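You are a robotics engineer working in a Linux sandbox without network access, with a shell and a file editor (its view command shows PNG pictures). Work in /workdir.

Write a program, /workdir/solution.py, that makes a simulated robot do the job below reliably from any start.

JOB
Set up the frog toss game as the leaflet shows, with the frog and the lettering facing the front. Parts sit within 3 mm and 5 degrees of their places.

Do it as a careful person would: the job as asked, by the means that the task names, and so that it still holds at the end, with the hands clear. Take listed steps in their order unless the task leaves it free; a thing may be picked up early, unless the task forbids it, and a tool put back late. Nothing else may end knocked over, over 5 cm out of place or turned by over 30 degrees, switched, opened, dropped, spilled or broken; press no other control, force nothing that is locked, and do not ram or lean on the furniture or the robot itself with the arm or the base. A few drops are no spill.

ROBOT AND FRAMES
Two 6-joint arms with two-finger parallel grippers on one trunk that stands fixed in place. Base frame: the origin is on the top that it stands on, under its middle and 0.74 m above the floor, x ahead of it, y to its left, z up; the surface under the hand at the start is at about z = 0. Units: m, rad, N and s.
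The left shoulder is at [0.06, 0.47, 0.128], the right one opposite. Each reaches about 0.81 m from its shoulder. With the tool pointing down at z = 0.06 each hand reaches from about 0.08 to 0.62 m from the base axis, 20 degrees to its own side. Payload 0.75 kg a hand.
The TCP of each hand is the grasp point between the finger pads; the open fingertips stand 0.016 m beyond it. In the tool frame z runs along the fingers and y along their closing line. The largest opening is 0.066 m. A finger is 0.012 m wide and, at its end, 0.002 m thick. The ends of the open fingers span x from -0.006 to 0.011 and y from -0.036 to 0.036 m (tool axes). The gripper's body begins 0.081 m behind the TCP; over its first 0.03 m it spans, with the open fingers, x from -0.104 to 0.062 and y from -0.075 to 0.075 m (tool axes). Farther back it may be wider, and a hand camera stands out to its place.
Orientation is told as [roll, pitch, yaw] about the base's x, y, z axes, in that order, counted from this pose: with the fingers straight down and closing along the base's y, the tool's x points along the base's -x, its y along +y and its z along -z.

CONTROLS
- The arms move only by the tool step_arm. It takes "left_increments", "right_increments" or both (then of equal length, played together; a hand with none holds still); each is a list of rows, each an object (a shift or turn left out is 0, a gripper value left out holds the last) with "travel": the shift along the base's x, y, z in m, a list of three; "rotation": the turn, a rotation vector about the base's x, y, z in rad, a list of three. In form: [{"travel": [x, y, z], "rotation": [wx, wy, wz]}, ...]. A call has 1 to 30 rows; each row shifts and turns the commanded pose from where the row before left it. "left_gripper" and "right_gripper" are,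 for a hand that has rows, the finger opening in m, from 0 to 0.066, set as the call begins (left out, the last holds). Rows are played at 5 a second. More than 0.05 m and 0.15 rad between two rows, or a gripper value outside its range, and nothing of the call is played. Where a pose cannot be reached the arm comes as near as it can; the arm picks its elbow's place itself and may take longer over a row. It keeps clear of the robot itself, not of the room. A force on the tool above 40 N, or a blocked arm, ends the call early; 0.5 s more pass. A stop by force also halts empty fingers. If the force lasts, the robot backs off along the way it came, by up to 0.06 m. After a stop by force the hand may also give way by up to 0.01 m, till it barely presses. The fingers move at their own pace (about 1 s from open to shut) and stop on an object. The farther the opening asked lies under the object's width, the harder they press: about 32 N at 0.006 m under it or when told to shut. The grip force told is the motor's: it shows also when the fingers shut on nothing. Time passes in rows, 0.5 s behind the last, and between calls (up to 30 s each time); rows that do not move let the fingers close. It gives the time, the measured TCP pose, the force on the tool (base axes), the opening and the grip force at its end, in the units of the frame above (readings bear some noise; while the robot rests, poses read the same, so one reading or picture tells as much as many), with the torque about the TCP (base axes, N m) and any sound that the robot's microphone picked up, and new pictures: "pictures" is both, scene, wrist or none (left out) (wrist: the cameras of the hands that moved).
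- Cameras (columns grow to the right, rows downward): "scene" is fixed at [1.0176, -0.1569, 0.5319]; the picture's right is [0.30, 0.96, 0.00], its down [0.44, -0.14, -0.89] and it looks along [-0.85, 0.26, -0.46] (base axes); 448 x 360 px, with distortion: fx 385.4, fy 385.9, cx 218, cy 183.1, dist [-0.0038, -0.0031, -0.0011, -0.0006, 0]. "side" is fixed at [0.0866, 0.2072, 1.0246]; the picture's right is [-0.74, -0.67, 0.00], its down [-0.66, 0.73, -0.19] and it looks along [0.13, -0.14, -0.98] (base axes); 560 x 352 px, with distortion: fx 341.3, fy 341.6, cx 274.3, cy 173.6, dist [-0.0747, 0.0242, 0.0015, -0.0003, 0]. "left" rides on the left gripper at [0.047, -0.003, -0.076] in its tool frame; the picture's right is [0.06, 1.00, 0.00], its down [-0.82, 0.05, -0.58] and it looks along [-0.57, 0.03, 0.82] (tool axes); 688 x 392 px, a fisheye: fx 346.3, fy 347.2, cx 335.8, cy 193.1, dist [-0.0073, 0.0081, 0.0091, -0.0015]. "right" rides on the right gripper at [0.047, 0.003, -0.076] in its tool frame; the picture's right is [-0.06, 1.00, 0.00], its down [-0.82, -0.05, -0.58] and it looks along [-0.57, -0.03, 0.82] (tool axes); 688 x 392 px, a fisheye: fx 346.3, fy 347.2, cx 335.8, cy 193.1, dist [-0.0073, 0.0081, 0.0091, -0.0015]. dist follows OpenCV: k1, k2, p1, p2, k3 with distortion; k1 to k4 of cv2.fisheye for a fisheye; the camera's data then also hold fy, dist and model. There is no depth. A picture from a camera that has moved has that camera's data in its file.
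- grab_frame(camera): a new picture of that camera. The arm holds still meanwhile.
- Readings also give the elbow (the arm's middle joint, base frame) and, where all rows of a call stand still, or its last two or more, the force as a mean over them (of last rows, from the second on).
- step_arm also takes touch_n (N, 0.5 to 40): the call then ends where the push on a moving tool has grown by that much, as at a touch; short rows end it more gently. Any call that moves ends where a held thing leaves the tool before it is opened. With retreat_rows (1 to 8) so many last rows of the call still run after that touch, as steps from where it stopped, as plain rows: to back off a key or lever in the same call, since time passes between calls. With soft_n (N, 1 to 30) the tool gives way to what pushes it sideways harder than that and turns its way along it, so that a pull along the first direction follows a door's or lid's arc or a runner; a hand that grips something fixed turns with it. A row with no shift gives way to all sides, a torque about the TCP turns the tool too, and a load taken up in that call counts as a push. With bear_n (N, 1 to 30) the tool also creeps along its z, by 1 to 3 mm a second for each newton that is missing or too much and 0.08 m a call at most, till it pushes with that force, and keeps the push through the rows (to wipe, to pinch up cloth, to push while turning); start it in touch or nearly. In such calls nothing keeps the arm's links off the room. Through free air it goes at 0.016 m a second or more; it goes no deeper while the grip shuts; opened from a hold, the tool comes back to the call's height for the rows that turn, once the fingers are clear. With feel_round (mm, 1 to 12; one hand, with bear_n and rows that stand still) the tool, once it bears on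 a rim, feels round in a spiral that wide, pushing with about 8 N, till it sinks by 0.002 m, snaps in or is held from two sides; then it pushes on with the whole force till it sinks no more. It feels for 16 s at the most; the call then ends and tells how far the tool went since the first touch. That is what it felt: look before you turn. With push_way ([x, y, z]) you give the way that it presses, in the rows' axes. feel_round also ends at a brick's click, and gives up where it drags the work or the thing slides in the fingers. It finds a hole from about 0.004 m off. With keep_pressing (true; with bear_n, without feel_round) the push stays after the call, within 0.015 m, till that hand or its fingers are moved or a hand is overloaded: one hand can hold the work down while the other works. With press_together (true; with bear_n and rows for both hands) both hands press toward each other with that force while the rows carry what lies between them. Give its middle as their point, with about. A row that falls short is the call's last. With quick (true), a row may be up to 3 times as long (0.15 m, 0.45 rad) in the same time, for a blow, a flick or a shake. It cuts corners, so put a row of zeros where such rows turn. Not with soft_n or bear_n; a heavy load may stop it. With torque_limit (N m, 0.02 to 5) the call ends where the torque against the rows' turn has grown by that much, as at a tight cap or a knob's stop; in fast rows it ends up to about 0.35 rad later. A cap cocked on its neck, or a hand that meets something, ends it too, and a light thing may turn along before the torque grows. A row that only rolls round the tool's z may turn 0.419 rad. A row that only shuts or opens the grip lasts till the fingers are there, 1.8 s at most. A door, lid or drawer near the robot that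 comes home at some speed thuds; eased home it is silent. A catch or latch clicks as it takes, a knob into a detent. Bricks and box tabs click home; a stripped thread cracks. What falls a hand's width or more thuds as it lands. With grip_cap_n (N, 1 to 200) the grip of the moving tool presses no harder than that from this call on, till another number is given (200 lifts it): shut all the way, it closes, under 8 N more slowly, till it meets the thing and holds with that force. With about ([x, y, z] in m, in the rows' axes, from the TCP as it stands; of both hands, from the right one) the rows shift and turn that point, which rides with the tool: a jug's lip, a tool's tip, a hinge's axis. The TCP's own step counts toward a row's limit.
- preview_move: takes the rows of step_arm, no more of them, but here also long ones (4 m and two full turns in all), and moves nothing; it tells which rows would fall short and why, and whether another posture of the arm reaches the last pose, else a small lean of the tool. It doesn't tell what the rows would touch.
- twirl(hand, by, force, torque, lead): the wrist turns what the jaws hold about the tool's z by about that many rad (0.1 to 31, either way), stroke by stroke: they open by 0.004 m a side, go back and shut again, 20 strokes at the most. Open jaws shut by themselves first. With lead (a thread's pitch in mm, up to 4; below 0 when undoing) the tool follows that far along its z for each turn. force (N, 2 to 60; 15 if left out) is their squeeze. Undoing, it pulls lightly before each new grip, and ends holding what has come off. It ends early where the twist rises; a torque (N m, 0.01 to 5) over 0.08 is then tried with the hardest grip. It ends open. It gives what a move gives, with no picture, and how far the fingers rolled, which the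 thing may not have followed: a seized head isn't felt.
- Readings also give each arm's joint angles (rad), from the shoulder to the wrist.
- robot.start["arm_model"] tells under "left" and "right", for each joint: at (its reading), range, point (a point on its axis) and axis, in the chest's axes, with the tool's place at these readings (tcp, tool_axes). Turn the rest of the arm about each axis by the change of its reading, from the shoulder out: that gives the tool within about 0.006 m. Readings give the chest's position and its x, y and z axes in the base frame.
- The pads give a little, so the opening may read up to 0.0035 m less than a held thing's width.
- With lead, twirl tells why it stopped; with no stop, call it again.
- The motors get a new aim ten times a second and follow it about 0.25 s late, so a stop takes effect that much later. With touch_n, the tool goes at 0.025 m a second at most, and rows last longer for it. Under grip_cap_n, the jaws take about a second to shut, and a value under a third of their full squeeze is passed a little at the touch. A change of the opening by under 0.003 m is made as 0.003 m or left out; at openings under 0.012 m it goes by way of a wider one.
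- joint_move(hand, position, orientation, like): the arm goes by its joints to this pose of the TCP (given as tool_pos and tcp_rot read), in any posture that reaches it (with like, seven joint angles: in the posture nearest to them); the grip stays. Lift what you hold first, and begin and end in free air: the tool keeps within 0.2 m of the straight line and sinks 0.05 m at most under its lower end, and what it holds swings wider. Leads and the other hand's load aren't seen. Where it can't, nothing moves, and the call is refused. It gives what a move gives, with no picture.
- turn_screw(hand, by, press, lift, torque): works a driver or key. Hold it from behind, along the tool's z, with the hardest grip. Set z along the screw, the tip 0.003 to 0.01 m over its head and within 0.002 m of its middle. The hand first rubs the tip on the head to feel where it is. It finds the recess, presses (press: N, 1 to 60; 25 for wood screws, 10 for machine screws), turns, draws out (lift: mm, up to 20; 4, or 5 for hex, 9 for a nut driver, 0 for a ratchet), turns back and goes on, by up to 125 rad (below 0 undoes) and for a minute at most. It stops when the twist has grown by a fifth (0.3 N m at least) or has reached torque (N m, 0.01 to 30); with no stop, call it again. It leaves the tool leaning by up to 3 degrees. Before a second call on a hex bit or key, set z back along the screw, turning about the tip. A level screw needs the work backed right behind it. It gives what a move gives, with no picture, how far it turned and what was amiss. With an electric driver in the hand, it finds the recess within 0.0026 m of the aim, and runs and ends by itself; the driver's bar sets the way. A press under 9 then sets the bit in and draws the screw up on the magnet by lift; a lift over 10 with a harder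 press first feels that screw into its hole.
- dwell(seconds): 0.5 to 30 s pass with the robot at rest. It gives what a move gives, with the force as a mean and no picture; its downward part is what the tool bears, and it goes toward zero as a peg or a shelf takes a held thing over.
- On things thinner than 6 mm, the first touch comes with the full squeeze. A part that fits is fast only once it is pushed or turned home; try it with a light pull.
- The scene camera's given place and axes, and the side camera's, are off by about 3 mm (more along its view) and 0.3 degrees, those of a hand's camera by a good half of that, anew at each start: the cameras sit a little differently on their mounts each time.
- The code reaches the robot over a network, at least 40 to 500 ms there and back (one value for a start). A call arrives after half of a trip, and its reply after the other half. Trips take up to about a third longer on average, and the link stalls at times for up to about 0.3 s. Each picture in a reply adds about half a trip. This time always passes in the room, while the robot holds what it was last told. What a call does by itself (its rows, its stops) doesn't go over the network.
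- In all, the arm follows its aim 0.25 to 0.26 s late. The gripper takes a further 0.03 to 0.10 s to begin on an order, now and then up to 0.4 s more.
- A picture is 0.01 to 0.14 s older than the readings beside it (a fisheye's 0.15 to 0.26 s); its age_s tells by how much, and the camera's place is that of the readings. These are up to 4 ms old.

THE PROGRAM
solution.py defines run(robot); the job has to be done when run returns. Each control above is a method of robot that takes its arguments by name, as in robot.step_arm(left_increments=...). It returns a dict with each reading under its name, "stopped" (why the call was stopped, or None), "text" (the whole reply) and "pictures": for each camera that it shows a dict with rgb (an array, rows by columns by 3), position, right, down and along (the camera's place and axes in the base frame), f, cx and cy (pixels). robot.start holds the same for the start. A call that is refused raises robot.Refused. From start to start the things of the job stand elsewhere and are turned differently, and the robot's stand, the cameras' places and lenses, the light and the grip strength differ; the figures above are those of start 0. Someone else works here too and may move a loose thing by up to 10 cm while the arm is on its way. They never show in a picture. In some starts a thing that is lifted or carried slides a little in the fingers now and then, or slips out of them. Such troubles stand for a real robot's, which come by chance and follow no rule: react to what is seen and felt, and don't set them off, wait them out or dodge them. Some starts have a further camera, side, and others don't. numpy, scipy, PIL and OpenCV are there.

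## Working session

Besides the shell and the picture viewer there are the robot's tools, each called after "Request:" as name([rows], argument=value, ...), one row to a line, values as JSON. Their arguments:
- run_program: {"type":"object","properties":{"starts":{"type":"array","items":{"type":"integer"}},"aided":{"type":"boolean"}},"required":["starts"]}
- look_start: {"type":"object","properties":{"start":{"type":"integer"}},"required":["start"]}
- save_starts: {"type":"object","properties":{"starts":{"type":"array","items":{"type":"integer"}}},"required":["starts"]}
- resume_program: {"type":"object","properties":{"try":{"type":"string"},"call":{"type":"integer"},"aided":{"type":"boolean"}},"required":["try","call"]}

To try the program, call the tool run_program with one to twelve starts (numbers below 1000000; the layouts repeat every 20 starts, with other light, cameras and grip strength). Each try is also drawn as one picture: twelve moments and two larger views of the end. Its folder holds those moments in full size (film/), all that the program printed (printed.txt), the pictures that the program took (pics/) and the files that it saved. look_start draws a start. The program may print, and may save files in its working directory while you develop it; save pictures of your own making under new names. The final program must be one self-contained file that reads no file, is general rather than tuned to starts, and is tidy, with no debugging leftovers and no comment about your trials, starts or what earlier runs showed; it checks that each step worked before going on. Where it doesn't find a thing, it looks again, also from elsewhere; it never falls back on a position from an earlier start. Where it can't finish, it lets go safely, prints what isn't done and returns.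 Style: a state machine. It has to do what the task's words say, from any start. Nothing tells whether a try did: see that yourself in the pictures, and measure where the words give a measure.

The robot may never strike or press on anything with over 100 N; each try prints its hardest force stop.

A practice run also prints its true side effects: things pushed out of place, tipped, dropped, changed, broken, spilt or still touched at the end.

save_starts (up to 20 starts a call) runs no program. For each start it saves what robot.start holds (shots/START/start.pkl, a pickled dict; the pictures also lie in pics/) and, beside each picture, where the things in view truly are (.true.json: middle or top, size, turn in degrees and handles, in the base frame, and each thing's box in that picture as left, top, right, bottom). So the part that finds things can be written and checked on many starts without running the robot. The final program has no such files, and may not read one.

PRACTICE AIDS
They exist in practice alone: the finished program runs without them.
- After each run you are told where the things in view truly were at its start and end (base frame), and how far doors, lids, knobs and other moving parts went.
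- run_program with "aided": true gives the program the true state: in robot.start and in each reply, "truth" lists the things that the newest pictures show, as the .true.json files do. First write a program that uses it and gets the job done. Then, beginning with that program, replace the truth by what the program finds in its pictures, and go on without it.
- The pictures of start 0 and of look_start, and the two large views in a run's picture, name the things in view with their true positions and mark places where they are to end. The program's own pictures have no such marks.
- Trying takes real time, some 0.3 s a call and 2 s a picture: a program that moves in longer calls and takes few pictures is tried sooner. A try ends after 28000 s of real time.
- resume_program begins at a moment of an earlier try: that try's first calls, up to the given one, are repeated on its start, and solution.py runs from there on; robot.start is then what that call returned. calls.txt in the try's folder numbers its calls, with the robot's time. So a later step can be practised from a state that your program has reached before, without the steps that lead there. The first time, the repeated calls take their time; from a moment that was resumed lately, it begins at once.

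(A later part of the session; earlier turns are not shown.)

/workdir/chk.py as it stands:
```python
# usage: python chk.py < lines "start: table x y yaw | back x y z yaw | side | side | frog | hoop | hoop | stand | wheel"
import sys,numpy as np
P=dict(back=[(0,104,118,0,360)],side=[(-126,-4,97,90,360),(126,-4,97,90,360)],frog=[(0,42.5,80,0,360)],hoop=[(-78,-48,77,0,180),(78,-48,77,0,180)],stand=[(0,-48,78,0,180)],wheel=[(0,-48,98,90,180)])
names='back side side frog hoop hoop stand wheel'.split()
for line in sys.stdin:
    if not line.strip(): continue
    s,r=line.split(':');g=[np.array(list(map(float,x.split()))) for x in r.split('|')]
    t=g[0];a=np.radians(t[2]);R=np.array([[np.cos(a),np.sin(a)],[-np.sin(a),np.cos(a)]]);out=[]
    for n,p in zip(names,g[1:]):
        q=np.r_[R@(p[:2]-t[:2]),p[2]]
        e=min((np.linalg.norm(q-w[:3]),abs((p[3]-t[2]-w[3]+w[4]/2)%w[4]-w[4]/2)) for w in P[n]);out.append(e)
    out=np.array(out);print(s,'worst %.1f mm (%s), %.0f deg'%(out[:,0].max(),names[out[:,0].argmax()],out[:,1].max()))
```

```bash
cd /workdir; python chk.py <<'E'
224: 340 13 93|236 8 118 93|349 -113 97 -177|336 139 97 -177|298 11 80 93|392 -62 77 93|384 94 77 -87|388 16 78 93|388 16 98 3
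225: 358 109 -89|462 111 118 -89|358 -17 97 1|352 235 97 1|401 110 80 -87|312 30 77 -89|309 186 77 -88|311 108 78 -89|310 109 98 1
226: 249 65 -3|255 169 118 -3|124 69 97 87|375 55 97 87|251 108 80 -3|324 12 77 -3|169 21 77 -3|246 16 78 177|247 16 98 -93
227: 320 88 173|307 -15 118 173|195 107 97 -97|445 76 97 -97|314 46 80 173|403 127 77 -7|248 145 77 -7|325 136 78 173|325 136 98 83
228: 327 121 -90|431 121 118 -90|323 -5 97 0|324 247 97 0|370 121 80 -90|279 43 77 -90|279 200 77 -90|279 121 78 90|279 122 98 0
229: 207 49 -80|309 67 118 -80|225 -76 97 10|182 173 97 10|249 56 80 -80|173 -35 77 -80|146 118 77 -80|160 41 78 100|159 41 98 10
230: 350 48 -85|454 58 118 -85|358 -78 97 5|335 173 97 5|393 52 80 -85|310 -34 77 95|295 121 77 95|302 43 78 96|303 43 98 -174
231: 375 31 -70|473 66 118 -70|415 -89 97 20|330 149 97 20|415 45 80 -70|356 -58 77 110|303 88 77 -70|330 15 78 -70|330 15 98 20
307: 320 88 173|307 -15 118 173|195 106 97 -97|445 76 97 -97|315 45 80 173|403 126 77 -7|248 145 77 -7|325 136 78 173|324 136 98 -96
312: 282 4 -172|297 -99 118 -172|157 -10 97 -82|406 25 97 -82|288 -39 80 -172|197 40 77 -172|352 63 77 8|275 52 78 -172|275 52 98 -82
316: 263 115 -85|367 124 118 -85|271 -10 97 5|249 241 97 5|306 119 80 -85|222 34 77 -85|209 189 77 -85|215 111 78 -85|214 112 98 5
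302: 233 64 2|229 168 118 2|107 56 97 92|359 66 97 92|232 107 80 3|157 13 77 -178|313 19 77 3|235 17 78 2|236 16 98 92
E
cmp solution.py runs/030_start302/solution.py && echo same; grep -n "#" solution.py | grep -v "# -----" | cut -c1-170; python -m pyflakes solution.py 2>&1 | head; grep -n "print(" solution.py
```

```text
224 worst 1.6 mm (side), 0 deg
225 worst 1.8 mm (side), 2 deg
226 worst 1.7 mm (side), 0 deg
227 worst 0.9 mm (stand), 0 deg
228 worst 1.0 mm (side), 0 deg
229 worst 1.2 mm (hoop), 0 deg
230 worst 1.2 mm (wheel), 1 deg
231 worst 2.1 mm (side), 0 deg
307 worst 1.9 mm (wheel), 1 deg
312 worst 1.3 mm (hoop), 0 deg
316 worst 1.7 mm (wheel), 0 deg
302 worst 1.6 mm (side), 1 deg
same
284:        # Red lacquer turns pale at a glancing angle, most where it faces up, so the outline there has no sure colour.
375:# Shapes are written in millimetres.
415:        # The lacquer turns pink and then white where it mirrors a lamp.
456:        # The blue turns pale, and then white, where it mirrors a window.
462:        # Brass turns white where it mirrors a lamp, and olive where it mirrors the green top.
595:            # From near by, the same doubt spans more pixels.
934:    # A joint comes to rest off its aim: by sag per N m of weight, and by friction against its motion.
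1126:        sunk = np.mean(gap[thing.points[:, 2] >= 0] < -0.005)  # pegs may be in their slots
1155:        # The other hand's fingertips are fine enough to pass between the points.
1200:        # Two trees of free ways grow from the ends, first up and back, then at random, until they meet.
1411:    # How far off these may be: the joints' readings, the shoulder's pose, the camera's pose on the hand.
1470:        # The table stands where it stood, unless the picture is much better explained by a new place.
1579:    # A wall that lies flat can only be taken by a tab, or across its edges where it is low enough.
1854:        # A place is the better the lower the part lies, the more room it has, and the better both arms reach it.
1875:        # A wall that is pinched by its faces lies flat between the fingers.
1912:    # Stretches of the desk to look over: middle and half size.
1922:    # Taking pictures
1972:    # The table, the leaflet and the boards
2056:    # The parts
2122:                # In its stand the wheel may have spun.
2146:                # In any light the letters' strokes are narrow gaps in the red.
2174:                # In its place a part stands in the walls' shade, so it will do that no other pose fits better.
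2207:        # Fingers that meet a part at a slant stop early, until it is lifted and squares up.
2215:        # The fingers centre the part and square it up; along their faces it stays where it was.
2243:            # A part that touches something may stand in a slot.
2312:        # Every joint comes in from the same side each time, so that its friction holds it back alike.
2326:                # It may have just gone in, and be held back by friction.
2338:                # It stands where the pictures say it should go in, so feel round that place.
2443:        # Should this grasp fail, others are tried before it is again.
python3.13: No module named pyflakes
2373:                print("Trouble:", trouble)
2551:                print("Trouble:", trouble)
2552:        print("Not done:", ", ".join(part.name for part in self.parts if not part.seated) or "the last look over the game")
2556:        print("The frog toss game is set up.")
2564:                print("Trouble:", trouble)
```

View /workdir/runs/030_start312/film.png

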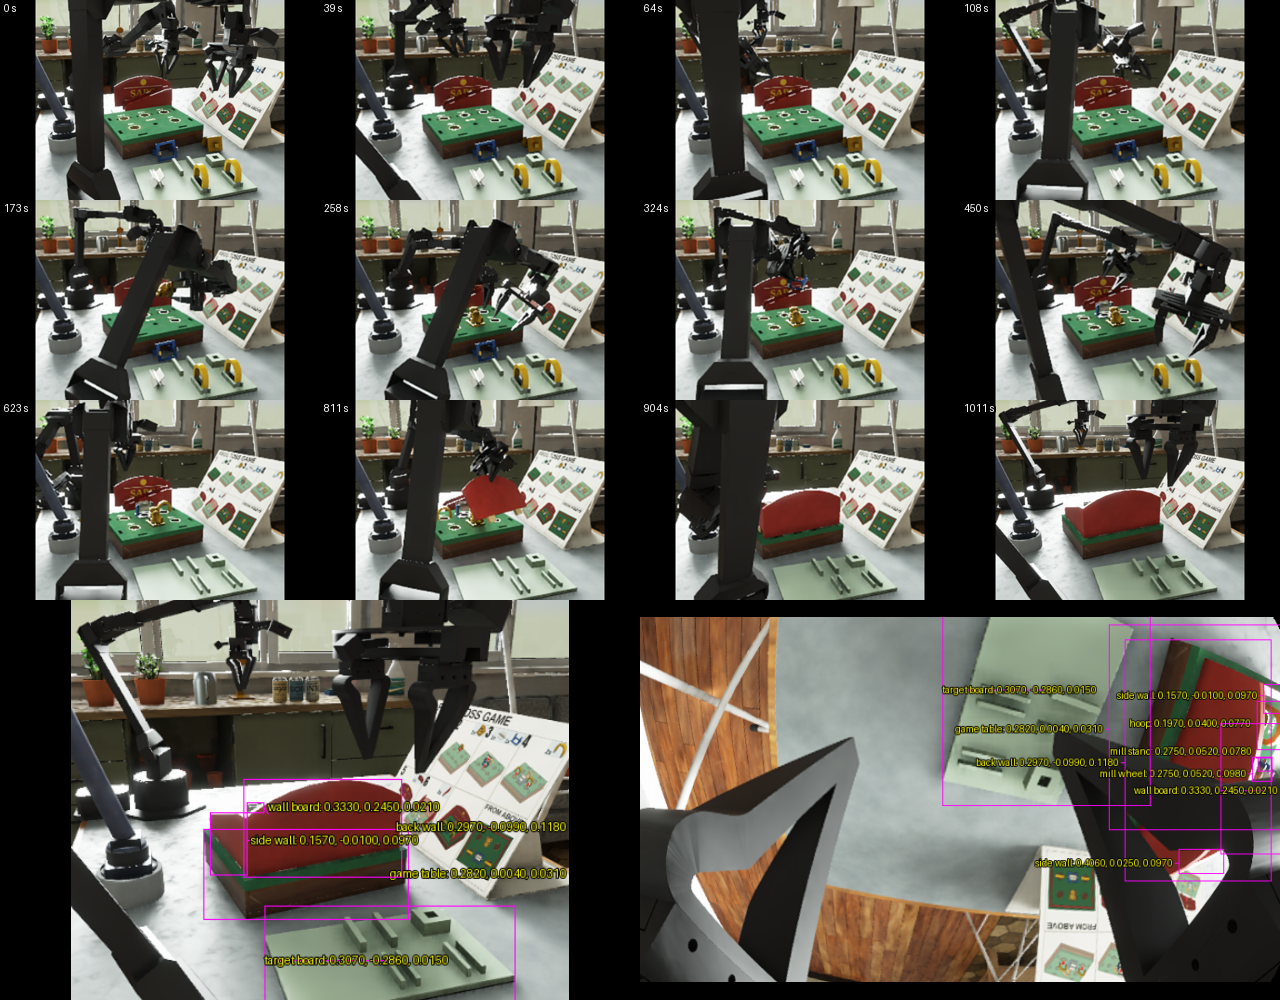

